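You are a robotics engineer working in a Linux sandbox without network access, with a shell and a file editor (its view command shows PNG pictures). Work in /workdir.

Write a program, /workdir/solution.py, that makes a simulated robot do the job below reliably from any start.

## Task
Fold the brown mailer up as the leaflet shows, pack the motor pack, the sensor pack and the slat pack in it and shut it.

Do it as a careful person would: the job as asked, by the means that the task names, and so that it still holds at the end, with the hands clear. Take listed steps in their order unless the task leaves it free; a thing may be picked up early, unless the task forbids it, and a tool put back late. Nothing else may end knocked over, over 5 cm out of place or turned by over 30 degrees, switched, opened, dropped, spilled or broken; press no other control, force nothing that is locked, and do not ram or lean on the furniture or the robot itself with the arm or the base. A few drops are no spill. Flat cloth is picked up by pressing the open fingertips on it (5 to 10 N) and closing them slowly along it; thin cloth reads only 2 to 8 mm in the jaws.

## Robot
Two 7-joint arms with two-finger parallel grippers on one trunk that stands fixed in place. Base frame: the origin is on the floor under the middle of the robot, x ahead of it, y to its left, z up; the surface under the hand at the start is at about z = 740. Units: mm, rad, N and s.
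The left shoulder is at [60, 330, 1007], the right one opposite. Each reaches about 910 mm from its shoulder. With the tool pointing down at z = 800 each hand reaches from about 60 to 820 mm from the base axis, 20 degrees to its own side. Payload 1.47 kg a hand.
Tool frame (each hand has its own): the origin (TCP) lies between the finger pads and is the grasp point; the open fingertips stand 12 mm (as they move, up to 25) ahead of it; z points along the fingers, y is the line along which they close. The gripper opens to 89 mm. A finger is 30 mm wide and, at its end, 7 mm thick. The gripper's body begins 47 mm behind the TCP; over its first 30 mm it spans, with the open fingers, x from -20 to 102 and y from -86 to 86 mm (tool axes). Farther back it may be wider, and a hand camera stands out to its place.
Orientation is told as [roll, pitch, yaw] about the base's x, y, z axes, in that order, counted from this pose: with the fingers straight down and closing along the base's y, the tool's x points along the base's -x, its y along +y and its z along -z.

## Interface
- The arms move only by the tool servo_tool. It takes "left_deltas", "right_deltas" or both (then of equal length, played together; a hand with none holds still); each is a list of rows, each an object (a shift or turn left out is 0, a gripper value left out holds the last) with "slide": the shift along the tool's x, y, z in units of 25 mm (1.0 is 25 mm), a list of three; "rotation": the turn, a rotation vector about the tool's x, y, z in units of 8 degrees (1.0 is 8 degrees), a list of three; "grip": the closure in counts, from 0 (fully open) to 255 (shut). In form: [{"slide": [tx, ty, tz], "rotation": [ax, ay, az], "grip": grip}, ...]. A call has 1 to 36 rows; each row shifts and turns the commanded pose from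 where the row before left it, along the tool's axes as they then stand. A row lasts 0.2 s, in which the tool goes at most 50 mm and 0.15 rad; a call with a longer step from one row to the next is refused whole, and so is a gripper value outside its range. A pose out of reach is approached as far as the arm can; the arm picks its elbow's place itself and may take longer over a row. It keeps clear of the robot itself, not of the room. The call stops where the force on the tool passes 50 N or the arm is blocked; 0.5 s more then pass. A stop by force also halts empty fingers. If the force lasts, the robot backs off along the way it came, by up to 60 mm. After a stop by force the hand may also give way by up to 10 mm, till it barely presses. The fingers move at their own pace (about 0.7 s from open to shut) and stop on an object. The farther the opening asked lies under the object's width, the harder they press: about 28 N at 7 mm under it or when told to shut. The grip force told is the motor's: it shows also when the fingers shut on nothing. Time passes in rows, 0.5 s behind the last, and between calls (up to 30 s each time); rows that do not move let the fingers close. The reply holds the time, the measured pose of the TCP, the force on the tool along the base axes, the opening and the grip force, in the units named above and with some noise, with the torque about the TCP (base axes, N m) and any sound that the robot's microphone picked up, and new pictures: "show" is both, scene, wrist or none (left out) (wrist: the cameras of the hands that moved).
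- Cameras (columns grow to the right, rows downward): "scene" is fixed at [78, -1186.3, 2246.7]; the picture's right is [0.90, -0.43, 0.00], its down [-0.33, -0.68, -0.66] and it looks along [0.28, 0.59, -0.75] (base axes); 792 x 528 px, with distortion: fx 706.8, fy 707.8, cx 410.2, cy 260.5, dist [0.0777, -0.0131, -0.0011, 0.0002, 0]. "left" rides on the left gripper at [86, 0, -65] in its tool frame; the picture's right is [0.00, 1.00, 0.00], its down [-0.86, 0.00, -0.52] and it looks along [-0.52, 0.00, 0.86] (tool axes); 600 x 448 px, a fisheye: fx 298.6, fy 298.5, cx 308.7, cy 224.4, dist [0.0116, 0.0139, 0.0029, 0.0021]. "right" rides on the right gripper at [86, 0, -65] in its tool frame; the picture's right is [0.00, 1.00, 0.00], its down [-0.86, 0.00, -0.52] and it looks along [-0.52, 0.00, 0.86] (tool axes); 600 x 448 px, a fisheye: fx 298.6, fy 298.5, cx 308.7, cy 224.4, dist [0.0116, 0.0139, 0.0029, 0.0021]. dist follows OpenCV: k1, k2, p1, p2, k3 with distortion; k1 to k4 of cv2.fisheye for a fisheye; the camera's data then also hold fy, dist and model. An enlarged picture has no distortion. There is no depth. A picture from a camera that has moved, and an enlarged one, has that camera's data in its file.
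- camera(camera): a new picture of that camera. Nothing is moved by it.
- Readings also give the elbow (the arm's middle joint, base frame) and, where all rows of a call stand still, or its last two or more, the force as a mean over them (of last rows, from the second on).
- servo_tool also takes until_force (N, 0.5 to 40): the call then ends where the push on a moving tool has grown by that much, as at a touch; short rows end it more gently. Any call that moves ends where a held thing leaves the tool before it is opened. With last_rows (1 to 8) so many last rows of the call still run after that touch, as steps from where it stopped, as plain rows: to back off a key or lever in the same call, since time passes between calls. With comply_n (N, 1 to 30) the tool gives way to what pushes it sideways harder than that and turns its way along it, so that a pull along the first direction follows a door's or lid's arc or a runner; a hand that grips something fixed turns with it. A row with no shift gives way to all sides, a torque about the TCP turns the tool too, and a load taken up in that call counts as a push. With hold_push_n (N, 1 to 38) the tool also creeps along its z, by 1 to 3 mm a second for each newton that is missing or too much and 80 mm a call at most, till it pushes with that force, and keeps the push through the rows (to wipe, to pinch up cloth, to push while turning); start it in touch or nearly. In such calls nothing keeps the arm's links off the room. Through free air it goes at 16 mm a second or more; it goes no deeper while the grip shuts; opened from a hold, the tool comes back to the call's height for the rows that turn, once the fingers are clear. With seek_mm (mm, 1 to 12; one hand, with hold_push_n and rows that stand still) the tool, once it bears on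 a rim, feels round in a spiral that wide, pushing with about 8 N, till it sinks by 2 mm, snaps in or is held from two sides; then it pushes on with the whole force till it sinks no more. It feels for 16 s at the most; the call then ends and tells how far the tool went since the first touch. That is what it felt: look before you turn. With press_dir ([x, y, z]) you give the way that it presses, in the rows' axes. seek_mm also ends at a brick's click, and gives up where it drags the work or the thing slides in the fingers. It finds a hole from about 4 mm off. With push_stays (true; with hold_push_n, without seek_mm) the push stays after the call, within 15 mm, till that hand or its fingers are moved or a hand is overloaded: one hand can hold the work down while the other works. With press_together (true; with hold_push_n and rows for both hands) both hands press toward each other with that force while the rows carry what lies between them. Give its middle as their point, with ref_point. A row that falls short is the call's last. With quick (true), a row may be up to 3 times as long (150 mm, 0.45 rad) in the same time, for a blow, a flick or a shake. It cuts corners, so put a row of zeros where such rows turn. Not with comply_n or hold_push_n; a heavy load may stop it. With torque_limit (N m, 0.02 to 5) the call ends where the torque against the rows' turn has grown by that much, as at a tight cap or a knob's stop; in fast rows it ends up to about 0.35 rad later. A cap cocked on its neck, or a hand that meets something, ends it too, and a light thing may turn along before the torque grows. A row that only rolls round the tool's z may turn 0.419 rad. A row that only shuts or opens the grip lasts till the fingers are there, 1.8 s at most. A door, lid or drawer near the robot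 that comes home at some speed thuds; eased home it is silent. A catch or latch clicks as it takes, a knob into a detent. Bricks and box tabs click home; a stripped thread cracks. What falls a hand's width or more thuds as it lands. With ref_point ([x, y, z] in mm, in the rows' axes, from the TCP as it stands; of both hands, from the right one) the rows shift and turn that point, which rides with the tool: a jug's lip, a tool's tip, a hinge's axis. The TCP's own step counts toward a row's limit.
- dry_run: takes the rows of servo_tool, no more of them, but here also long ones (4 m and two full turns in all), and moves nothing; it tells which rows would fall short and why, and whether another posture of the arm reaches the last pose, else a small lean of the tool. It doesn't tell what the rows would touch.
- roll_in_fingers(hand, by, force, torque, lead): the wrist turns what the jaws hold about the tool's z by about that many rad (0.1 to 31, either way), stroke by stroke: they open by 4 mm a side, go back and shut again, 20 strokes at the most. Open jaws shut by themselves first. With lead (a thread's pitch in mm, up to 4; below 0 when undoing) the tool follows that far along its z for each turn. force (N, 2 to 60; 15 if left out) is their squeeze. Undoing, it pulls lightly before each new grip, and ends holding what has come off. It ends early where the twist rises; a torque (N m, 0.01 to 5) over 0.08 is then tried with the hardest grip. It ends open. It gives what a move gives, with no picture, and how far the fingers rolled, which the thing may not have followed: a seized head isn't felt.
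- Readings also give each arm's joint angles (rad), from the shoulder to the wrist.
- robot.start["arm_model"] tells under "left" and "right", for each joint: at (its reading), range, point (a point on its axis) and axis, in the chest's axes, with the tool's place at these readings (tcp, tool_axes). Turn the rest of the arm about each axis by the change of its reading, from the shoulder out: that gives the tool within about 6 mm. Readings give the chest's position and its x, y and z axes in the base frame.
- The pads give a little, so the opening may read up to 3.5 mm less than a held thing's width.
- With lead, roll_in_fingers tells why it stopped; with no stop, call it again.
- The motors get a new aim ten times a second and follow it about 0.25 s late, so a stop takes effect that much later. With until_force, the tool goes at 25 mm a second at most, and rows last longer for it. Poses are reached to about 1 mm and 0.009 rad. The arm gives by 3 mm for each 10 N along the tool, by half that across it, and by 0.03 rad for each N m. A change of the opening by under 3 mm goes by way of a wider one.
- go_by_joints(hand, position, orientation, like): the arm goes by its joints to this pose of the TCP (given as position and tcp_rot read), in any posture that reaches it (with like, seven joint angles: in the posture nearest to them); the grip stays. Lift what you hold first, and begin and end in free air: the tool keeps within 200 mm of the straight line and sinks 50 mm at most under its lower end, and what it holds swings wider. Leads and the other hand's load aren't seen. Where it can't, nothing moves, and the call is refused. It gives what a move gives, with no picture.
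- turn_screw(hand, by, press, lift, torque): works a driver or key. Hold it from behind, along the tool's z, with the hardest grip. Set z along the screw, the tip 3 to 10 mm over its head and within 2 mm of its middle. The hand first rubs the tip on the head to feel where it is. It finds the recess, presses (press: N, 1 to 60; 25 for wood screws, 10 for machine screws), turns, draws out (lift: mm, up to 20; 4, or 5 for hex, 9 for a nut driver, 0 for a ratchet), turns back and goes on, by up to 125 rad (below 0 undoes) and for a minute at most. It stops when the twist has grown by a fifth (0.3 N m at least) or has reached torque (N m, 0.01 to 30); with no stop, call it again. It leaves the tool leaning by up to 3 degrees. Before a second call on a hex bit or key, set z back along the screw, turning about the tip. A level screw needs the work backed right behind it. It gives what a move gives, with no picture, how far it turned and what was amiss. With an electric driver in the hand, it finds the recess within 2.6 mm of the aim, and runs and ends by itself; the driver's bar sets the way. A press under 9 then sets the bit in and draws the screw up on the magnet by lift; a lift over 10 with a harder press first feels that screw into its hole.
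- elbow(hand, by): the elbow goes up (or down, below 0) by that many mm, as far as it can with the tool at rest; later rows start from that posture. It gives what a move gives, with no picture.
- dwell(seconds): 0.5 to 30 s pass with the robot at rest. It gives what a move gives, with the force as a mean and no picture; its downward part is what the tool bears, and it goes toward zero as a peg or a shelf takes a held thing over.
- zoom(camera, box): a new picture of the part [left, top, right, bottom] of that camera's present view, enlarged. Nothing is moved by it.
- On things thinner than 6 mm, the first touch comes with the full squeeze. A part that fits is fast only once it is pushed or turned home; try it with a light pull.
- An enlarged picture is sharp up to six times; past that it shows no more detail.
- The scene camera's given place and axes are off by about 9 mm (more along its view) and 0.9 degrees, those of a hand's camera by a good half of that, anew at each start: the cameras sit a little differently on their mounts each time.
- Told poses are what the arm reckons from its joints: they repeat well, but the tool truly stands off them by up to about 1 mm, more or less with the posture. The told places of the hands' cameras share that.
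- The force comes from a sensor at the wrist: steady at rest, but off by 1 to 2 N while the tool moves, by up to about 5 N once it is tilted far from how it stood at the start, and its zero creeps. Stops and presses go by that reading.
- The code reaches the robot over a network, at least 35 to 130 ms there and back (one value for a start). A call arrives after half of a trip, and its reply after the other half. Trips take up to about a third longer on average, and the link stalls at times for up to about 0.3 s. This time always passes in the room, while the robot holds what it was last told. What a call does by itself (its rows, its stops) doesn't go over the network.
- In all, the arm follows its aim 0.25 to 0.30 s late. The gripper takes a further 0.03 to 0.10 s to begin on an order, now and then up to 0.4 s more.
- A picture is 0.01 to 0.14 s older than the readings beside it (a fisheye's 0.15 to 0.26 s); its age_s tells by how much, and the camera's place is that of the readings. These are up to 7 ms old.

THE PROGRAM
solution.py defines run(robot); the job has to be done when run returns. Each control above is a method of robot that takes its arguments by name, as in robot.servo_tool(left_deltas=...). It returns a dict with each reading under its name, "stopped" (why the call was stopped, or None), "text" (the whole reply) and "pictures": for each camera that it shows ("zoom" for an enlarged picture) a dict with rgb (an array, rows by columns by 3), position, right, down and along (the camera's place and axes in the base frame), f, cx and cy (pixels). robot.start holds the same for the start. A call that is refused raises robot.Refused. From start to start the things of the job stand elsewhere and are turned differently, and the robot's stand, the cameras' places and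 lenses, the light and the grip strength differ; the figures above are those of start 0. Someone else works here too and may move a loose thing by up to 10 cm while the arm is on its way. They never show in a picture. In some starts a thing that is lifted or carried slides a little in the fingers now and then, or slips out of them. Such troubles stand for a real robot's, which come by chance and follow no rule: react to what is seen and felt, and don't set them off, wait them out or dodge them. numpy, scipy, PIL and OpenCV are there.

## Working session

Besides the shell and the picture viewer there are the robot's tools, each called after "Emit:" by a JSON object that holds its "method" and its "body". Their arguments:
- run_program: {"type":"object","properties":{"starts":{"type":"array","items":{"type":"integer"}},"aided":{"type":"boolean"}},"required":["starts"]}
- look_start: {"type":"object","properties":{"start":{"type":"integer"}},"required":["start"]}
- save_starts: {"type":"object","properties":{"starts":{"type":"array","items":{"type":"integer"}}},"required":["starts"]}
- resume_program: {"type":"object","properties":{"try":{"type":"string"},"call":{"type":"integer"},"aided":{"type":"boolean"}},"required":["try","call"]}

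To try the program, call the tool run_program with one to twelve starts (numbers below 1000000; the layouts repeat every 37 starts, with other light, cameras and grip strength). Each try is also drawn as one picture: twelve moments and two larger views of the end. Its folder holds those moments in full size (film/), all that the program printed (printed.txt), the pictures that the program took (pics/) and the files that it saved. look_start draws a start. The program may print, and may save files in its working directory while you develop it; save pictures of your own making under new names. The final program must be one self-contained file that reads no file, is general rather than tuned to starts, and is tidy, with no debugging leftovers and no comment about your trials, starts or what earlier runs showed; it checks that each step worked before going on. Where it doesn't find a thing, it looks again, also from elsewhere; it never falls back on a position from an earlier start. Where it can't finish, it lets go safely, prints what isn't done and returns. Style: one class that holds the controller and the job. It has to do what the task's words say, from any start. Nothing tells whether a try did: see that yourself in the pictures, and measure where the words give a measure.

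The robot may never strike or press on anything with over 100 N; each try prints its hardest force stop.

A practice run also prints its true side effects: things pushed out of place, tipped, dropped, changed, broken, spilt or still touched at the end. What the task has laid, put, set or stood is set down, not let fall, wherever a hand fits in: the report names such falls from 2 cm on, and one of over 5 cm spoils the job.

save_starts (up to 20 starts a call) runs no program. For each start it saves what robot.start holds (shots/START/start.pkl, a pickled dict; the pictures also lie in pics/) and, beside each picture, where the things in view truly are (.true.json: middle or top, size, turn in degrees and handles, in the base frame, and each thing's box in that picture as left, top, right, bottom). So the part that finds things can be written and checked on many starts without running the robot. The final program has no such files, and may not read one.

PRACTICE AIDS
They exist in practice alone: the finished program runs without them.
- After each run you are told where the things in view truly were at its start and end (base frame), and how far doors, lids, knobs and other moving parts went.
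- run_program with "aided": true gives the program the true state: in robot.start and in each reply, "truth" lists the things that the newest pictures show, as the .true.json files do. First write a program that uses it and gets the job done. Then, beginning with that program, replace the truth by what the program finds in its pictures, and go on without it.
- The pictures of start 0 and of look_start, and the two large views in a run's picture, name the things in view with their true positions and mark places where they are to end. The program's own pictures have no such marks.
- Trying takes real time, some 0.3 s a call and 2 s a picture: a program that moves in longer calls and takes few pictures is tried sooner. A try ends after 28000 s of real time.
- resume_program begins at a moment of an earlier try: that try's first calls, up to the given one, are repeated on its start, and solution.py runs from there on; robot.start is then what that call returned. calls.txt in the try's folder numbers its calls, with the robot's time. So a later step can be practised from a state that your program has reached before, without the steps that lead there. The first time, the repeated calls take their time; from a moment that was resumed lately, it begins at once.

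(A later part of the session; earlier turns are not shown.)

```bash
cd /workdir && cat dev/main.py
```

```text
"""Folds the brown mailer, packs the three packs in it and shuts it.

The mailer's frame has its origin on the table under the middle of the mailer's
floor, x towards its right wall, y towards its lid and z up. Lengths are in mm,
angles in degrees unless a name says otherwise.
"""
from collections import namedtuple

import cv2
import numpy as np
from scipy.spatial.transform import Rotation

Pose = namedtuple("Pose", "p R opening")
X, Y, Z = np.eye(3)
HANDS = {-1: "left", 1: "right"}
TOOL_DOWN = np.diag([-1.0, 1.0, -1.0])
OPEN = 88.8
HALF_CARD = 1.4
HALF_FINGER = 15.5
SCOOP = (-15.0, -40.0, 84.5)
PIVOT = np.array([0.0, 45.0, 0.0])
# Pairs of inside corners of the blank's outline: the corner and the outward normals of its two edges.
CAGES = [(((-135 * side, -55.5), (-side, 0), (0, -1)), other) for side in (1, -1) for other in (
    ((135 * side, 55.5), (side, 0), (0, 1)), ((72.5 * side, 214.4), (side, 0), (0.324 * side, 0.946)))]


def vec(*values):
    return np.array(values, float)


def unit(v):
    return np.asarray(v, float) / (np.linalg.norm(v) + 1e-12)


def sin(angle):
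    return np.sin(np.radians(angle))


def cos(angle):
    return np.cos(np.radians(angle))


def heading(v):
    return np.degrees(np.arctan2(v[1], v[0]))


def wrap(angle, period=360.0):
    return (angle + period / 2) % period - period / 2


def turn(rotvec):
    """Rotation matrix of a rotation vector given in degrees."""
    return cv2.Rodrigues(np.radians(np.asarray(rotvec, float)))[0]


def turn_of(R):
    return np.degrees(Rotation.from_matrix(R).as_rotvec())


def tip_ahead(opening):
    """How far the fingertips stand ahead of the TCP at this opening."""
    return np.sqrt(54.7 ** 2 - (opening / 2 - 9.4) ** 2) - 29.5


def blend(keys, step):
    """Rows of numbers between the key rows, about `step` apart in the first column."""
    keys = np.array(keys, float)
    rows = [keys[0]]
    for a, b in zip(keys, keys[1:]):
        count = max(1, int(np.ceil(abs(b[0] - a[0]) / step)))
        rows += list(np.linspace(a, b, count + 1)[1:])
    return rows


class MailerJob:
    def __init__(self, robot):
        self.robot = robot
        self.reply = robot.start
        self.shoulder = {"left": vec(60, 330, 1007), "right": vec(60, -330, 1007)}
        self.aim = {hand: self.measured(hand) for hand in HANDS.values()}
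        self.table = 740.0
        self.table_edge = 357.0
        self.origin = None
        self.yaw = None

    # ---- readings and motion ----

    def measured(self, hand):
        R = Rotation.from_euler("xyz", self.reply[hand + "_tcp_rot"]).as_matrix() @ TOOL_DOWN
        return Pose(vec(*self.reply[hand + "_position"]), R, self.reply[hand + "_opening"])

    def force(self, hand):
        return vec(*self.reply[hand + "_ft_force"])

    def resync(self, hand):
        self.aim[hand] = self.measured(hand)._replace(opening=self.aim[hand].opening)

    def send(self, paths, **options):
        """One servo call: each hand goes through its poses, one pose a row."""
        rows = {}
        for hand, path in paths.items():
            rows[hand + "_deltas"] = [
                {"slide": (a.R.T @ (b.p - a.p) / 25).tolist(),
                 "rotation": (turn_of(a.R.T @ b.R) / 8).tolist(),
                 "grip": int(np.clip(round(255 * (1 - b.opening / OPEN)), 0, 255))}
                for a, b in zip([self.aim[hand]] + path, path)]
            self.aim[hand] = path[-1]
        self.reply = self.robot.servo_tool(**rows, **options)
        trouble = self.reply["stopped"] or ("out of reach" in self.reply["text"] and "out of reach")
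        if trouble or options:
            for hand in paths:
                self.resync(hand)
        return trouble

    def wrist_angles(self, hand, pose):
        """The tool's lean (a rotation vector) and the heading of its camera.

        The heading is counted so that it never passes the arm's own shoulder,
        where the last joint has its stop.
        """
        axis = np.cross(-Z, pose.R[:, 2])
        lean = unit(axis) * np.degrees(np.arctan2(np.linalg.norm(axis), -pose.R[2, 2]))
        outward = heading(pose.p - 200 * pose.R[:, 2] - self.shoulder[hand])
        return np.r_[lean, outward + wrap(heading(turn(-lean) @ pose.R[:, 0]) - outward)]

    def steps(self, hand, poses, speed, free=False):
        """Rows from the present aim through the poses; `free` unwinds the wrist on the way."""
        rows = []
        for a, b in zip([self.aim[hand]] + poses, poses):
            start, end = self.wrist_angles(hand, a), self.wrist_angles(hand, b)
            if not free:
                end[3] = start[3] + wrap(end[3] - start[3])
            swing = np.linalg.norm(end[:3] - start[:3]) + abs(end[3] - start[3])
            count = int(np.ceil(max(np.linalg.norm(b.p - a.p) / (0.2 * speed), swing / 8.3, 1)))
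            for t in np.arange(1, count + 1) / count:
                w = start + t * (end - start)
                R = turn(w[:3]) @ turn(Z * (w[3] + 180)) @ TOOL_DOWN
                rows.append(Pose(a.p + t * (b.p - a.p), R, a.opening + t * (b.opening - a.opening)))
        return rows

    def move(self, hand, *poses, speed=120.0, free=False):
        """Goes through the poses; a stop that only tells of a lost touch is passed over."""
        rows = self.steps(hand, list(poses), speed, free)
        while rows:
            batch, rows = rows[:36], rows[36:]
            trouble = self.send({hand: batch})
            if trouble and "left the tool" in trouble:
                here = self.aim[hand]
                gaps = [np.linalg.norm(r.p - here.p) + np.linalg.norm(turn_of(r.R.T @ here.R)) for r in batch]
                rest = batch[min(int(np.argmin(gaps)) + 1, len(batch) - 1):]
                rows = self.steps(hand, rest + rows, 240.0)
            elif trouble:
                raise RuntimeError(f"the {hand} hand was stopped: {trouble}")

    def fly(self, hand, *poses):
        self.move(hand, *poses, speed=230.0, free=True)
        self.resync(hand)

    def together(self, poses):
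        """Both hands fly through their poses at once."""
        rows = {hand: self.steps(hand, path, 230.0, free=True) for hand, path in poses.items()}
        count = max(map(len, rows.values()))
        rows = {hand: path + path[-1:] * (count - len(path)) for hand, path in rows.items()}
        for first in range(0, count, 36):
            trouble = self.send({hand: path[first:first + 36] for hand, path in rows.items()})
            if trouble:
                raise RuntimeError(f"the hands were stopped: {trouble}")
        for hand in poses:
            self.resync(hand)

    def above(self, pose, height):
        """The same pose with the TCP at this height over the table."""
        return pose._replace(p=vec(pose.p[0], pose.p[1], self.table + height))

    def shifted(self, pose, shift):
        """The same pose shifted along the mailer's axes."""
        return pose._replace(p=pose.p + turn(Z * self.yaw) @ shift)

    def wait(self, seconds):
        self.reply = self.robot.dwell(seconds=seconds)

    def grip(self, hand, opening):
        self.send({hand: [self.aim[hand]._replace(opening=opening)]})
        return self.measured(hand).opening

    def touch(self, hand, shift, newtons=3.0):
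        """Goes along the mailer's axes till the hand meets something; tells whether it did."""
        rows = self.steps(hand, [self.shifted(self.aim[hand], shift)], 10.0)
        return bool(self.send({hand: rows}, until_force=newtons))

    def press(self, hand, newtons, rows):
        """Presses straight down through the rows and goes on pressing afterwards."""
        self.send({hand: rows}, hold_push_n=newtons, press_dir=(-self.aim[hand].R[2]).tolist(), push_stays=True)

    # ---- poses in the mailer's frame ----

    @staticmethod
    def attitude(lean_x, lean_y, camera):
        """Tool axes for a wrist that leans towards x and y, with the camera at this heading."""
        return turn(vec(-lean_y, lean_x, 0)) @ turn(Z * (camera + 180)) @ TOOL_DOWN

    @staticmethod
    def bulge(R, normal):
        """How far the middle of the shut fingertips stands off a plane that they touch."""
        n = R.T @ normal
        return max(HALF_FINGER * abs(n[0]) + 6 * abs(n[1]), 8 * abs(n[0]) + 13.5 * abs(n[1]) - 9 * abs(n[2]))

    def at(self, tip, R, opening=0.0, side=1):
        """The pose with the middle of the fingertips at `tip`; side -1 mirrors it to the left."""
        mirror = np.diag([side, 1.0, 1.0])
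        frame = turn(Z * self.yaw)
        R = frame @ mirror @ R @ np.diag([1.0, side, 1.0])
        return Pose(self.origin + frame @ mirror @ tip - tip_ahead(opening) * R[:, 2], R, opening)

    def sweep(self, hinge, flat, inward, keys, side=1, step=7.0):
        """Poses in which the shut fingers push a flap round its crease.

        A key is (fold angle, radius, lean to x, lean to y, camera heading).
        """
        poses = []
        for angle, radius, *attitude in blend(keys, step):
            R = self.attitude(*attitude)
            along = cos(angle) * flat + sin(angle) * inward
            normal = sin(angle) * flat - cos(angle) * inward
            poses.append(self.at(hinge + radius * along + (self.bulge(R, normal) + HALF_CARD) * normal, R, side=side))
        return poses

    def edge_sweep(self, hinge, flat, length, face, keys):
        """Poses in which a narrow side of the shut fingers pushes a flap up by its far edge.

        A key is (fold angle, lean to x, lean to y, camera heading); `face` is 1 for the camera's side.
        """
        poses = []
        for angle, *attitude in blend(keys, 5.0):
            R = self.attitude(*attitude)
            edge = hinge + length * (cos(angle) * flat + sin(angle) * Z)
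            poses.append(self.at(edge + 17 * R[:, 2] - face * (HALF_FINGER + HALF_CARD) * R[:, 0], R))
        return poses

    def scoop(self, hinge_y, length, last):
        """Poses in which the left hand takes the overhanging front edge up on its slanted fingers."""
        hinge = vec(25 if hinge_y < 0 else -25, hinge_y, HALF_CARD)
        return (self.edge_sweep(hinge, -Y, length, 1, [(-500 / length, *SCOOP), (50, *SCOOP)])
                + self.sweep(hinge, -Y, Z, [(50, length - 17, *SCOOP)] + last)[1:])

    def hold(self, hand, pose, approach=80 * Z, newtons=24.0):
        self.fly(hand, self.shifted(pose, approach), self.shifted(pose, 12 * Z))
        self.move(hand, self.shifted(pose, 3 * Z))
        self.press(hand, newtons, [self.aim[hand]] * 5)

    def rise(self, hand, height):
        self.fly(hand, self.above(self.aim[hand], height))

    # ---- the job ----

    def nook_pose(self, hand, nook, station, gap):
        """The shut fingertips on the table in an inside corner of the blank, its pivot at the station."""
        frame = turn(Z * station[2])
        corner = vec(station[0], station[1], self.table) + frame @ (vec(*nook[0], 0) - PIVOT)
        outward = (corner - self.shoulder[hand])[:2]
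        lean = np.clip((np.linalg.norm(outward) - 670) / 4.5, 0, 25)
        R = turn(Z * heading(outward)) @ self.attitude(-lean, 0, 90)
        normals = np.c_[nook[1:], (0, 0)] @ frame.T
        standoff = gap + abs(normals @ R[:, :2]) @ (HALF_FINGER, 5)
        tip = corner + np.r_[np.linalg.solve(normals[:, :2], standoff), self.bulge(R, Z)]
        return Pose(tip - tip_ahead(0) * R[:, 2], R, 0.0)

    def stroke_length(self, paths):
        """How many of their poses both hands can reach while they keep clear of each other."""
        for count, poses in enumerate(zip(*paths.values())):
            arms = []
            for hand, pose in zip(paths, poses):
                outward = (pose.p - self.shoulder[hand])[:2]
                if not 280 < np.linalg.norm(outward) < 775 or pose.p[0] < self.table_edge + 5:
                    return count
                arms.append(np.linspace(pose.p[:2] - 0.6 * outward, pose.p[:2], 12))
            if np.linalg.norm(arms[0][:, None] - arms[1], axis=2).min() < 160:
                return count
        return count + 1

    def steer(self, stations):
        """Slides the blank, caged between both hands, towards the stations (x, y, yaw of its pivot)."""
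        pivot = self.origin + turn(Z * self.yaw) @ PIVOT
        course = [vec(pivot[0], pivot[1], self.yaw)]
        for station in stations:
            count = int(np.linalg.norm((station - course[-1]) * (1, 1, 3)) / 8) + 1
            course += list(np.linspace(course[-1], station, count + 1)[1:])
        plans = []
        for cage in CAGES + [cage[::-1] for cage in CAGES]:
            nooks = dict(zip(HANDS.values(), cage))
            paths = {hand: [self.nook_pose(hand, nook, station, 2.5) for station in course]
                     for hand, nook in nooks.items()}
            plans.append((self.stroke_length(paths), paths["left"][0].p[1] - paths["right"][0].p[1], nooks, paths))
        count, _, nooks, paths = max(plans, key=lambda plan: plan[:2])
        starts = {hand: self.nook_pose(hand, nook, course[0], 12.0) for hand, nook in nooks.items()}
        self.together({hand: [self.above(pose, 150), self.shifted(pose, 6 * Z)] for hand, pose in starts.items()})
        for hand, nook in nooks.items():
            self.touch(hand, -10 * Z)
            lift = (self.aim[hand].p[2] - 2 - starts[hand].p[2]) * Z
            way_in = [self.nook_pose(hand, nook, course[0], gap) for gap in (12, 12, 9, 6, 4)]
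            end = self.nook_pose(hand, nook, course[count - 1], 7.0)
            way = way_in + paths[hand][:count] + [paths[hand][count - 1], end]
            paths[hand] = [self.shifted(pose, lift) for pose in way] + [self.above(end, 150)]
        self.together(paths)
        return course[count - 1]

    def break_back_crease(self):
        self.hold("right", self.at(vec(40, 96, 11), self.attitude(22, 24, 95)))
        self.locate()
        path = self.scoop(54, 168.5, [(103, 142, *SCOOP)])
        start = self.shifted(path[0], -25 * Y)
        self.fly("left", self.above(start, 150), start)
        self.move("left", *path)
        self.locate()
        self.move("left", *path[:10:-1], self.shifted(path[11], vec(0, -50, 20)), speed=150.0)
        self.fly("left", self.at(vec(-200, -60, 190), self.attitude(-30, 0, 30)))
        self.locate()
        R = self.attitude(22, 0, 90)
        self.rise("right", 150)
        self.fly("right", self.at(vec(40, -15, 150), R))
        self.move("right", self.at(vec(40, -15, 90), R), self.at(vec(40, -30, 15), R), speed=60.0)
        self.rise("right", 110)
        self.locate()

    def back_wall_path(self):
        hinge = vec(0, 54, HALF_CARD)
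        up = self.edge_sweep(hinge, Y, 221, -1, [(28, 15, -12, 88), (60, 15, 0, 90), (88, 15, 6, 91)])
        keys = [(92, 204, 15, 14, 92), (103, 185, 15, 24, 93), (116, 145, 15, 25, 93), (128, 100, 15, 15, 92),
                (136, 80, 15, 8, 91), (144, 76, 15, 5, 91)]
        return up, self.sweep(hinge, Y, Z, keys)

    def raise_back_wall(self):
        self.hold("left", self.at(vec(-147, -5, 8), self.attitude(-38, 0, 90)))
        self.locate()
        up, over = self.back_wall_path()
        self.fly("right", self.at(vec(100, 20, 260), self.attitude(15, 0, 90)), self.above(up[0], 250), up[0])
        self.move("right", *up, *over, speed=150.0)
        self.wait(24)
        self.locate()
        self.move("right", *over[::-1], self.shifted(over[0], vec(0, 20, 50)), speed=200.0)
        self.rise("left", 110)
        self.locate()

    def front_wall_path(self):
        return self.scoop(-54, 60.5, [(90, 40, *SCOOP), (144, 46, -15, -34, 85.5)])

    def raise_front_wall(self):
        self.fly("right", self.at(vec(200, 70, 260), self.attitude(25, 0, 90)))
        self.hold("right", self.at(vec(82, 14, 8), self.attitude(36, -5, 90)), vec(70, 0, 60))
        self.locate()
        path = self.front_wall_path()
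        start = self.shifted(path[0], -25 * Y)
        self.fly("left", self.at(vec(-165, -140, 110), self.attitude(*SCOOP)), self.above(start, 80), start)
        self.move("left", *path, speed=60.0)
        self.wait(24)
        self.locate()
        self.move("left", *path[:13:-2], self.shifted(path[14], vec(0, -20, 50)))
        self.fly("left", self.at(vec(-330, -20, 200), self.attitude(0, 0, 90)))
        self.fly("right", self.shifted(self.aim["right"], vec(20, 0, 30)), self.shifted(self.aim["right"], vec(90, 0, 90)))
        self.locate()

    def turn_round(self, stations):
        """Takes the mailer by its front wall and slides it through the stations (x, y, yaw)."""
        spot, R = vec(28, -55, 24), self.attitude(0, 0, 0)
        start = self.at(spot - 5 * Y, R, 45.0)
        self.fly("right", self.at(vec(170, -60, 110), self.attitude(20, 0, 40)), self.above(start, 110), start)
        self.move("right", self.at(spot, R, 12.0), speed=10.0)
        self.grip("right", 0.0)
        path = []
        for station in stations:
            here = vec(*self.origin[:2], self.yaw)
            for x, y, self.yaw in np.linspace(here, station, int(abs(station[2] - self.yaw) / 7) + 2)[1:]:
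                self.origin = vec(x, y, self.table)
                path.append(self.at(spot, R))
        self.move("right", *path, speed=90.0)
        self.grip("right", 40.0)
        self.rise("right", 130)
        self.locate()

    def hand_on(self, side):
        return "left" if side * sin(self.yaw) > 0 else "right"

    def front_ear_path(self, side):
        keys = [(-25, 36, 8, 0, 0), (90, 36, 8, 0, -20), (158, 40, 0, 0, -20)]
        return self.sweep(vec(85, -57, 22), X, Y, keys, side, step=10.0)

    def back_ear_path(self, side):
        keys = [(-25, 38, 40, 5, 0), (30, 38, 40, 0, 0), (90, 36, 38, -10, -15), (120, 36, 25, -18, -45),
                (158, 40, 8, -20, -75)]
        return self.sweep(vec(85, 57, 26), X, -Y, keys, side, step=10.0)

    def fold_ears(self, side):
        hand = self.hand_on(side)
        path = self.back_ear_path(side)
        self.fly(hand, self.at(vec(200, -20, 120), self.attitude(30, 0, 0), side=side),
                 self.shifted(path[0], vec(60 * side, 0, 40)), path[0])
        self.move(hand, *path)
        self.wait(4)
        self.locate()
        self.move(hand, *path[:9:-1], self.shifted(path[10], vec(45 * side, -10, 50)))
        path = self.front_ear_path(side)
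        self.fly(hand, self.shifted(path[0], vec(40 * side, 0, 55)), self.shifted(path[0], 50 * Z), path[0])
        self.move(hand, *path)
        self.wait(4)
        self.locate()
        self.move(hand, *path[:8:-1], self.shifted(path[9], vec(10 * side, 0, 60)))
        self.locate()

    def hold_side(self, side):
        hand = self.hand_on(side)
        self.hold(hand, self.at(vec(84, 0, 8), self.attitude(36, 0, -90), side=side), vec(60 * side, 0, 90))
```

```bash
cd /workdir && cat dev/aid.py dev/t1.py dev/mk.sh dev/last.sh dev/end.sh dev/check.py
```

```text
import builtins, pickle
np.set_printoptions(precision=1,suppress=True,linewidth=200)
def log(*a):
    with open('log.txt','a') as f: builtins.print(*a,file=f)
class Aid(MailerJob):
    verbose=True; loud=3.5
    def send(s,paths,**o):
        t=super().send(paths,**o)
        if s.verbose or t:
            import sys
            f=sys._getframe(1)
            while f.f_code.co_name in('move','fly','press','rise','together','touch'): f=f.f_back
            for h,p in paths.items():
                m=s.measured(h); F=turn(Z*(s.yaw or 0)).T; q=s.reply[h+'_joint angles']
                extra=[l for l in s.reply['text'].split('\n') if not l.startswith(('clock','left_','right_','chest','stops so far')) and 'joints allow' not in l]
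                extra=[l[:150] for l in extra if not ('until_force' in o and 'stopped' in l and 'limit' not in l)]
                e=F@(m.p-p[-1].p)
                odd=abs(q[6])>2.9 or s.reply[h+'_elbow'][2]<1030 or extra or (not o and (np.linalg.norm(s.force(h))>s.loud or np.linalg.norm(e)>s.loud))
                if odd: log(' ',f.f_code.co_name,h[0],s.reply['clock'],'e',e.round().astype(int),'F',(F@s.force(h)).round().astype(int),'q',vec(*q[4:]),'elb%.0f'%s.reply[h+'_elbow'][2],extra or '')
        return t
    def truth(s,cams=('scene',)):
        import sys
        T={}
        for c in cams:
            for t in s.robot.camera(camera=c).get('truth',[]): T[t['name'].replace('brown mailer ','')]=t
        m=T.get('brown mailer',{})
        log(sys._getframe(2).f_code.co_name,s.reply['clock'],m.get('centre'),m.get('yaw'),m.get('tilt'),' '.join(''.join(w[0] for w in n.split())+'=%.0f'%t['now'] for n,t in sorted(T.items()) if abs(t.get('now',0))>1))
        return T
    def locate(s,cams=('scene',)):
        T=s.truth(cams)
        if 'brown mailer' not in T: T=s.truth(('left','right'))
        m=T['brown mailer']
        if m['tilt']>5: return T
        L={'front wall':(0,-54),'back wall':(0,54),'left outer wall':(-88.3,0),'right outer wall':(88.3,0)}
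        a=[(0,0)]+[L[n] for n in L if n in T]; b=[m['centre'][:2]]+[T[n]['pivot'][:2] for n in L if n in T]
        a=np.array(a)@[1,1j]; b=np.array(b)@[1,1j]
        r=np.sum((b-b.mean())*np.conj(a-a.mean()))+3000*np.exp(1j*np.radians(m['yaw'])); r/=abs(r); o=b.mean()-r*a.mean()
        s.origin=vec(o.real,o.imag,s.table); s.yaw=np.degrees(np.angle(r))
        return T
def variant(robot):
    return int(np.argmin(np.linalg.norm(np.array([[408.9, 216.1, 1082.0], [387.8, 252.2, 1082.4], [409.8, 214.9, 1036.3], [459.8, 264.6, 1028.1], [372.2, 275.6, 1082.7], [444.0, 233.4, 1026.4]])-robot.start['left_position'],axis=1)))
def begin(robot):
    j=Aid(robot); j.locate()
    for h in j.aim:
        if j.aim[h].opening<2: j.aim[h]=j.aim[h]._replace(opening=0)
    return j
def run(robot):
    j=begin(robot)
    j.raise_back_wall(); j.raise_front_wall()
    j.turn_round([(530,-120,j.yaw),(530,-120,90),(470,-40,90)])
    j.hold_side(-1); j.locate(); j.fold_ears(1)
cd /workdir; cat dev/main.py dev/aid.py dev/$1.py > solution.py; python3 -m py_compile solution.py; date
cd /workdir; n=$(ls runs | tail -1 | cut -d_ -f1); for d in runs/${n}_*; do echo $d; cut -c1-${1:-330} $d/log.txt; done; date
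cd /workdir; d=$(ls -d runs/*${1} | tail -1); python3 -c "
from PIL import Image
i=Image.open('$d/film.png'); i.crop((0,600,1280,1000)).save('pics/a.png')"
import sys,pickle; sys.path.insert(0,'/workdir/dev')
from main import *
import lib
np.set_printoptions(precision=1,suppress=True,linewidth=200)
def mir(p): return [(-x,y) for x,y in p]
PAN={'base':(None,(0,0),(1,0),[(-88,-54),(88,-54),(88,54),(-88,54)]),
'fw':('base',(0,-54),(-1,0),[(-86,-54),(86,-54),(86,-114.5),(-86,-114.5)]),
'bw':('base',(0,54),(1,0),[(-86,54),(86,54),(86,115),(-86,115)]),
'l':('bw',(0,115.2),(1,0),[(-78,115),(78,115),(78,220),(-78,220)]),
'tf':('l',(0,219.4),(1,0),[(-72.5,219),(72.5,219),(72.5,262),(60,275),(-60,275),(-72.5,262)])}
for s,n in((1,'r'),(-1,'l')):
    f=(lambda p:p) if s>0 else mir
    ear=[(85,56.5),(135,56.5),(135,97),(111,111),(85,112)]
    PAN[n+'fe']=('fw',(85*s,0),(0,-s),f([(x,-y) for x,y in ear])); PAN[n+'be']=('bw',(85*s,0),(0,-s),f(ear))
    PAN[n+'lw']=('l',(77.2*s,0),(0,-s),f([(77,117),(92,121),(104,128),(118,143),(129,162),(129,195),(77,212.5)]))
    PAN[n+'ow']=('base',(88.3*s,0),(0,-s),f([(88,-55.5),(150,-55.5),(150,55.5),(88,55.5)]))
    PAN[n+'wt']=(n+'ow',(149.3*s,0),(0,-s),f([(149,-51.5),(156,-51.5),(156,51.5),(149,51.5)]))
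    PAN[n+'iw']=(n+'wt',(156*s,0),(0,-s),f([(156,-51.5),(217,-48.5),(217,48.5),(156,51.5)]))
def samp(poly):
    P=np.array(poly,np.float32); pts=[np.linspace(a,b,int(np.linalg.norm(a-b)/2)+2) for a,b in zip(P,np.roll(P,-1,0))]
    g=[(x,y) for x in np.arange(P[:,0].min(),P[:,0].max(),4) for y in np.arange(P[:,1].min(),P[:,1].max(),4) if cv2.pointPolygonTest(P,(float(x),float(y)),False)>0]
    q=np.vstack(pts+([np.array(g)] if g else [])); return np.c_[q,np.full(len(q),1.4)]
PTS={n:samp(v[3]) for n,v in PAN.items()}
def cloud(ang):
    T={};out={}
    for n,(par,pv,ax,_) in PAN.items():
        R,t=T.get(par,(np.eye(3),np.zeros(3))); Q=turn(vec(*ax,0)*ang.get(n,0)); pv=vec(*pv,1.4)
        T[n]=(R@Q,t+R@(pv-Q@pv)); out[n]=PTS[n]@T[n][0].T+T[n][1]
    return out
def boxes(w):
    a=tip_ahead(w); B=[('body',(-20,-54,-100),(32,54,-47)),('body2',(-36,-52,-150),(38,52,-100)),('wrist',(-42,-42,-290),(42,42,-150)),('box',(-58,-18,-126),(-33,18,-81)),('cam',(77,-15,-101),(114,15,-64)),('stalk',(38,-6,-128),(80,6,-92))]
    for s in(1,-1):
        def b(n,x,y0,y1,z0,z1): B.append((n,(-x,min(s*y0,s*y1),z0),(x,max(s*y0,s*y1),z1)))
        b('pad',15.5,w/2,w/2+6,a-40,a); b('pad',8,w/2,w/2+13.5,a-40,a-9); b('knuckle',14,w/2+2,w/2+24,a-58,a-42); b('link',7,w/2+15,58+w*0.315,a-72-w*.2,a-57)
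    return B
def dist(pose,P,skip=('pad',)):
    L=(P-pose.p)@pose.R; best=(1e9,'')
    for n,lo,hi in boxes(pose.opening):
        if n in skip: continue
        d=np.maximum(np.array(lo)-L,L-np.array(hi)); d=(np.linalg.norm(np.maximum(d,0),axis=1)+np.minimum(d.max(1),0)).min()
        best=min(best,(d,n))
    return best
def gp(pose,skip=()):
    g=np.stack(np.meshgrid(*[np.linspace(0,1,5)]*3),-1).reshape(-1,3)
    return np.vstack([np.array(lo)+g*(np.array(hi)-lo) for n,lo,hi in boxes(pose.opening) if n not in skip])@pose.R.T+pose.p
ARMS={h:lib.Arm(lib.ARM,h) for h in('left','right')}
def ik(h,pose):
    a=ARMS[h]; sg=-1 if h=='left' else 1
    w=pose.p-247*pose.R[:,2]-a.pt[0]; q=vec(sg*np.arctan2(w[1],w[0]),0.3,0,1.8,0,0.9,0)
    for k in range(60):
        p0,Q,P,A=a.fk(q); e=np.r_[(pose.p-p0)/300,pose.R[:,2]-Q[:,2]]
        J=np.r_[np.cross(A,p0-P).T/300,np.cross(A,Q[:,2]).T]; J[:,2]*=0.3
        d=J.T@np.linalg.solve(J@J.T+1e-3*np.eye(6),e); d[2]*=.3; q+=d*min(1,.3/(abs(d).max()+1e-9)); q[3]=max(q[3],.45)
    Q=a.fk(q)[1]; x=Q.T@pose.R[:,0]; q[6]=wrap(q[6]+sg*np.arctan2(x[1],x[0]),2*np.pi)
    return q,np.linalg.norm(e)*300
class Fake: start=pickle.load(open('/workdir/shots/31/start.pkl','rb'))
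def job(x=432,y=-125,yaw=-90):
    j=MailerJob(Fake); j.origin=vec(x,y,740); j.yaw=yaw; j.table=740.; return j
def report(j,h,pose,ang,other=None,tag='',touch=()):
    C={n:j.origin+P@turn(Z*j.yaw).T for n,P in cloud(ang).items()}
    ds=sorted((*dist(pose,P,('pad',) if n in touch else ()),n) for n,P in C.items())[:2]
    q,e=ik(h,pose)
    print(tag,' '.join('%s-%s %.0f'%(b,n,d) for d,b,n in ds),'| tab %.0f'%(gp(pose,('pad',))[:,2].min()-740),'| oth %.0f %s'%dist(pose,gp(other),()) if other else '','| q4-7',q[3:],'ERR %.0f'%e if e>2 else '')
```

Emit:
{"method": "resume_program", "body": {"try": "022_start28", "call": 28, "aided": true}}

```text
start 28: the program ran to its end; ended at 226 s after 48 calls; force stops 0; side effects: mailer is still touched; mailer left side is still touched; picture: runs/025_start28/film.png
truly, at the start (base frame, mm): brown mailer middle [608.0, -97.0, 741.0], turned 76.0 degrees; motor pack middle [452.0, 167.0, 753.0], turned -77.0 degrees; brown mailer inside top [604.0, -96.0, 743.0], turned 76.0 degrees; sensor pack middle [462.0, 261.0, 750.0], turned -6.0 degrees; slat pack middle [434.0, 355.0, 750.0], turned -115.0 degrees; brown mailer lid middle [445.0, -57.0, 741.0], turned to -0.0 degrees (shut 90.0, open 0.0); brown mailer back wall middle [526.0, -77.0, 741.0], turned to -0.0 degrees (shut 90.0, open 0.0); brown mailer left lid wing middle [421.0, -153.0, 741.0], turned to 0.0 degrees (shut 90.0, open 0.0); brown mailer tuck flap middle [368.0, -38.0, 741.0], turned to -0.0 degrees (shut 90.0, open 0.0); brown mailer left back ear middle [501.0, -183.0, 741.0], turned to 0.0 degrees (shut 90.0, open 0.0); brown mailer right lid wing middle [469.0, 40.0, 741.0], turned to 0.0 degrees (shut 90.0, open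 0.0); brown mailer right back ear middle [553.0, 28.0, 741.0], turned to 0.0 degrees (shut 90.0, open 0.0); brown mailer left outer wall middle [579.0, -213.0, 741.0], turned to -0.0 degrees (shut 90.0, open 0.0); brown mailer left wall top middle [571.0, -245.0, 741.0], turned to 0.0 degrees (shut 90.0, open 0.0); brown mailer right outer wall middle [636.0, 19.0, 741.0], turned to -0.0 degrees (shut 90.0, open 0.0); brown mailer left inner wall middle [563.0, -278.0, 741.0], turned to 0.0 degrees (shut 90.0, open 0.0)
truly, at the end (base frame, mm): brown mailer middle [473.0, -39.0, 742.0], turned 91.0 degrees; motor pack middle [438.0, 200.0, 753.0], turned -90.0 degrees; brown mailer inside top [469.0, -39.0, 743.0], turned 91.0 degrees; sensor pack middle [462.0, 261.0, 750.0], turned -6.0 degrees; slat pack middle [434.0, 355.0, 750.0], turned -115.0 degrees; brown mailer left outer wall middle [474.0, -158.0, 741.0], turned to 0.3 degrees (shut 90.0, open 0.0); brown mailer left wall top middle [475.0, -192.0, 741.0], turned to 0.2 degrees (shut 90.0, open 0.0); brown mailer left front ear middle [537.0, -147.0, 769.0], turned to -1.1 degrees (shut 90.0, open 0.0); brown mailer left back ear middle [411.0, -149.0, 769.0], turned to -1.0 degrees (shut 90.0, open 0.0); brown mailer right front ear middle [512.0, 46.0, 777.0], turned to 89.8 degrees (shut 90.0, open 0.0); brown mailer left inner wall middle [475.0, -225.0, 742.0], turned to -0.2 degrees (shut 90.0, open 0.0); brown mailer right outer wall middle [472.0, 80.0, 742.0], turned to -0.6 degrees (shut 90.0, open 0.0); brown mailer right wall top middle [471.0, 114.0, 742.0], turned to 1.2 degrees (shut 90.0, open 0.0); brown mailer right back ear middle [432.0, 46.0, 777.0], turned to 88.2 degrees (shut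 90.0, open 0.0); brown mailer front wall middle [536.0, -39.0, 771.0], turned to 73.1 degrees (shut 90.0, open 0.0); brown mailer back wall middle [410.0, -40.0, 771.0], turned to 72.4 degrees (shut 90.0, open 0.0)
truly, parts that move: brown mailer lid turns from 90 (shut) to 0 (open) degrees: -0 at the start, -0 to 10.2 on the way, 0.2 at the end; brown mailer back wall turns from 90 (shut) to 0 (open) degrees: -0 at the start, -0.1 to 139.6 on the way, 72.4 at the end; brown mailer left lid wing turns from 90 (shut) to 0 (open) degrees: 0 at the start, 0 to 0.3 on the way, 0.3 at the end; brown mailer tuck flap turns from 90 (shut) to 0 (open) degrees: -0 at the start, -0 to 1.2 on the way, 1.1 at the end; brown mailer left back ear turns from 90 (shut) to 0 (open) degrees: 0 at the start, -7.1 to 0.1 on the way, -1 at the end; brown mailer right lid wing turns from 90 (shut) to 0 (open) degrees: 0 at the start, 0 to 0.5 on the way, 0.5 at the end; brown mailer right back ear turns from 90 (shut) to 0 (open) degrees: 0 at the start, -7.1 to 153 on the way, 88.2 at the end; brown mailer left outer wall turns from 90 (shut) to 0 (open) degrees: -0 at the start, -0.1 to 0.3 on the way, 0.3 at the end
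```

```bash
cd /workdir && sh dev/last.sh 230
```

```text
runs/025_start28
begin 73.5 [438.0, -124.0, 742.0] -92.0 0 bw=38 fw=1
raise_back_wall 78.6 [438.0, -124.0, 742.0] -92.0 0 bw=38 fw=1
  raise_back_wall r 88.0 e [1 2 2] F [1 1 5] q [0.5 0.7 0. ] elb1292 
raise_back_wall 112.6 [438.0, -124.0, 742.0] -92.0 0 bw=140 fw=1 lbe=-7 l=8 rbe=-7 tf=1
  raise_back_wall l 116.9 e [  0  -1 -10] F [0 0 0] q [-0.   0.3  0.3] elb1235 
raise_back_wall 116.9 [438.0, -123.0, 742.0] -92.0 0 bw=81 fw=1 lbe=-1 l=1 rbe=-1 tf=1
raise_front_wall 123.0 [439.0, -123.0, 741.0] -92.0 0 bw=81 lbe=-1 rbe=-1
  raise_front_wall l 133.9 e [ 1 -1  3] F [ 0 -4  3] q [ 1.8 -0.5 -0.8] elb1204 
raise_front_wall 158.4 [447.0, -123.0, 741.0] -95.0 0 bw=81 fw=136 lfe=-3 l=1 rfe=-3
  raise_front_wall r 165.1 e [ 0 -2 -9] F [1 0 1] q [ 0.8  0.9 -0.8] elb1301 
raise_front_wall 165.1 [446.0, -124.0, 741.0] -95.0 0 bw=81 fw=81 l=1 rfe=-1 tf=1
turn_round 183.8 [472.0, -41.0, 741.0] 90.0 0 bw=73 fw=81 lfe=-1 rfe=-1 tf=1
run 190.7 [472.0, -40.0, 742.0] 90.0 0 bw=73 fw=81 lfe=-1 rfe=-1
fold_ears 205.9 [474.0, -40.0, 742.0] 90.0 0 bw=73 fw=81 lfe=-1 rbe=152 rfe=-1
fold_ears 222.3 [473.0, -39.0, 742.0] 91.0 0 bw=72 fw=74 lfe=-1 rbe=88 rfe=155 rwt=1
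fold_ears 225.9 [473.0, -39.0, 742.0] 91.0 0 bw=72 fw=73 lfe=-1 rbe=88 rfe=90 rwt=1
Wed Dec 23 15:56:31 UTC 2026
```

View /workdir/runs/025_start28/film.png

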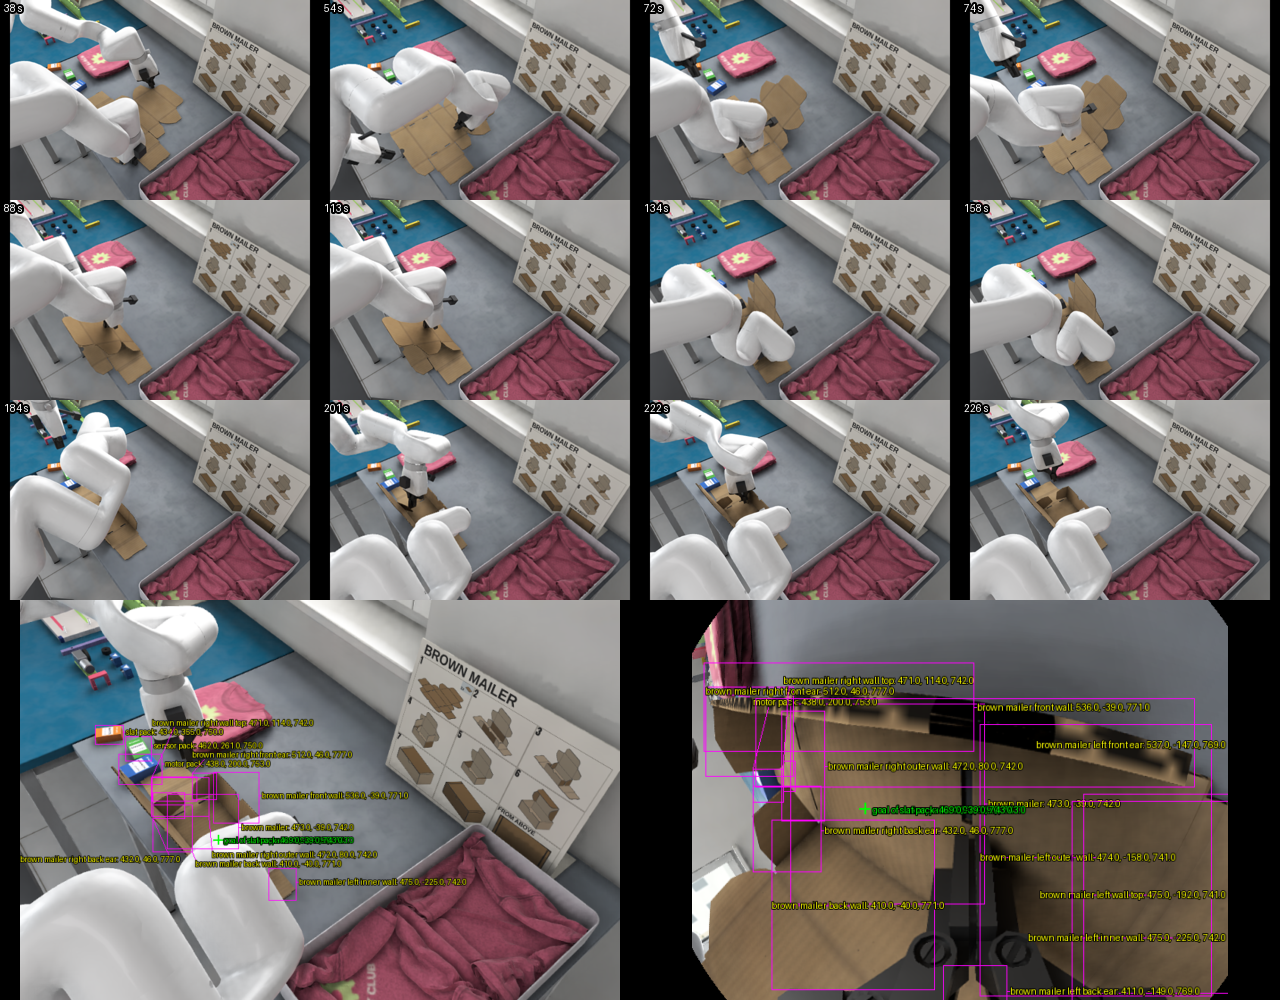

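```bash
cd /workdir && cut -c1-90 runs/025_start28/calls.txt | tail -52; ls runs/025_start28/pics | tail -5
```

```text
25 69.2 s servo_tool
26 72.4 s servo_tool
27 73.4 s servo_tool
28 73.5 s camera
29 73.5 s camera
30 76.2 s servo_tool
31 77.0 s servo_tool
32 78.6 s servo_tool
33 78.7 s camera
34 82.2 s servo_tool
35 88.0 s servo_tool
36 112.6 s dwell
37 112.7 s camera
38 115.9 s servo_tool
39 116.9 s servo_tool
40 117.0 s camera
41 118.6 s servo_tool
42 120.6 s servo_tool
43 121.4 s servo_tool
44 123.0 s servo_tool
45 123.0 s camera
46 127.5 s servo_tool
47 133.9 s servo_tool
48 158.4 s dwell
49 158.5 s camera
50 161.1 s servo_tool
51 163.7 s servo_tool
52 165.1 s servo_tool
53 165.1 s camera
54 170.4 s servo_tool
55 171.6 s servo_tool
56 172.6 s servo_tool
57 180.4 s servo_tool
58 181.4 s servo_tool
59 182.6 s servo_tool
60 183.8 s servo_tool
61 183.8 s camera
62 188.2 s servo_tool
63 189.0 s servo_tool
64 190.7 s servo_tool
65 190.7 s camera
66 195.3 s servo_tool
67 201.3 s servo_tool
68 205.9 s dwell
69 205.9 s camera
70 210.7 s servo_tool
71 213.1 s servo_tool
72 217.7 s servo_tool
73 222.3 s dwell
74 222.3 s camera
75 225.9 s servo_tool
76 225.9 s camera
088_scene.png
094_scene.json
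094_scene.png
096_scene.json
096_scene.png
```

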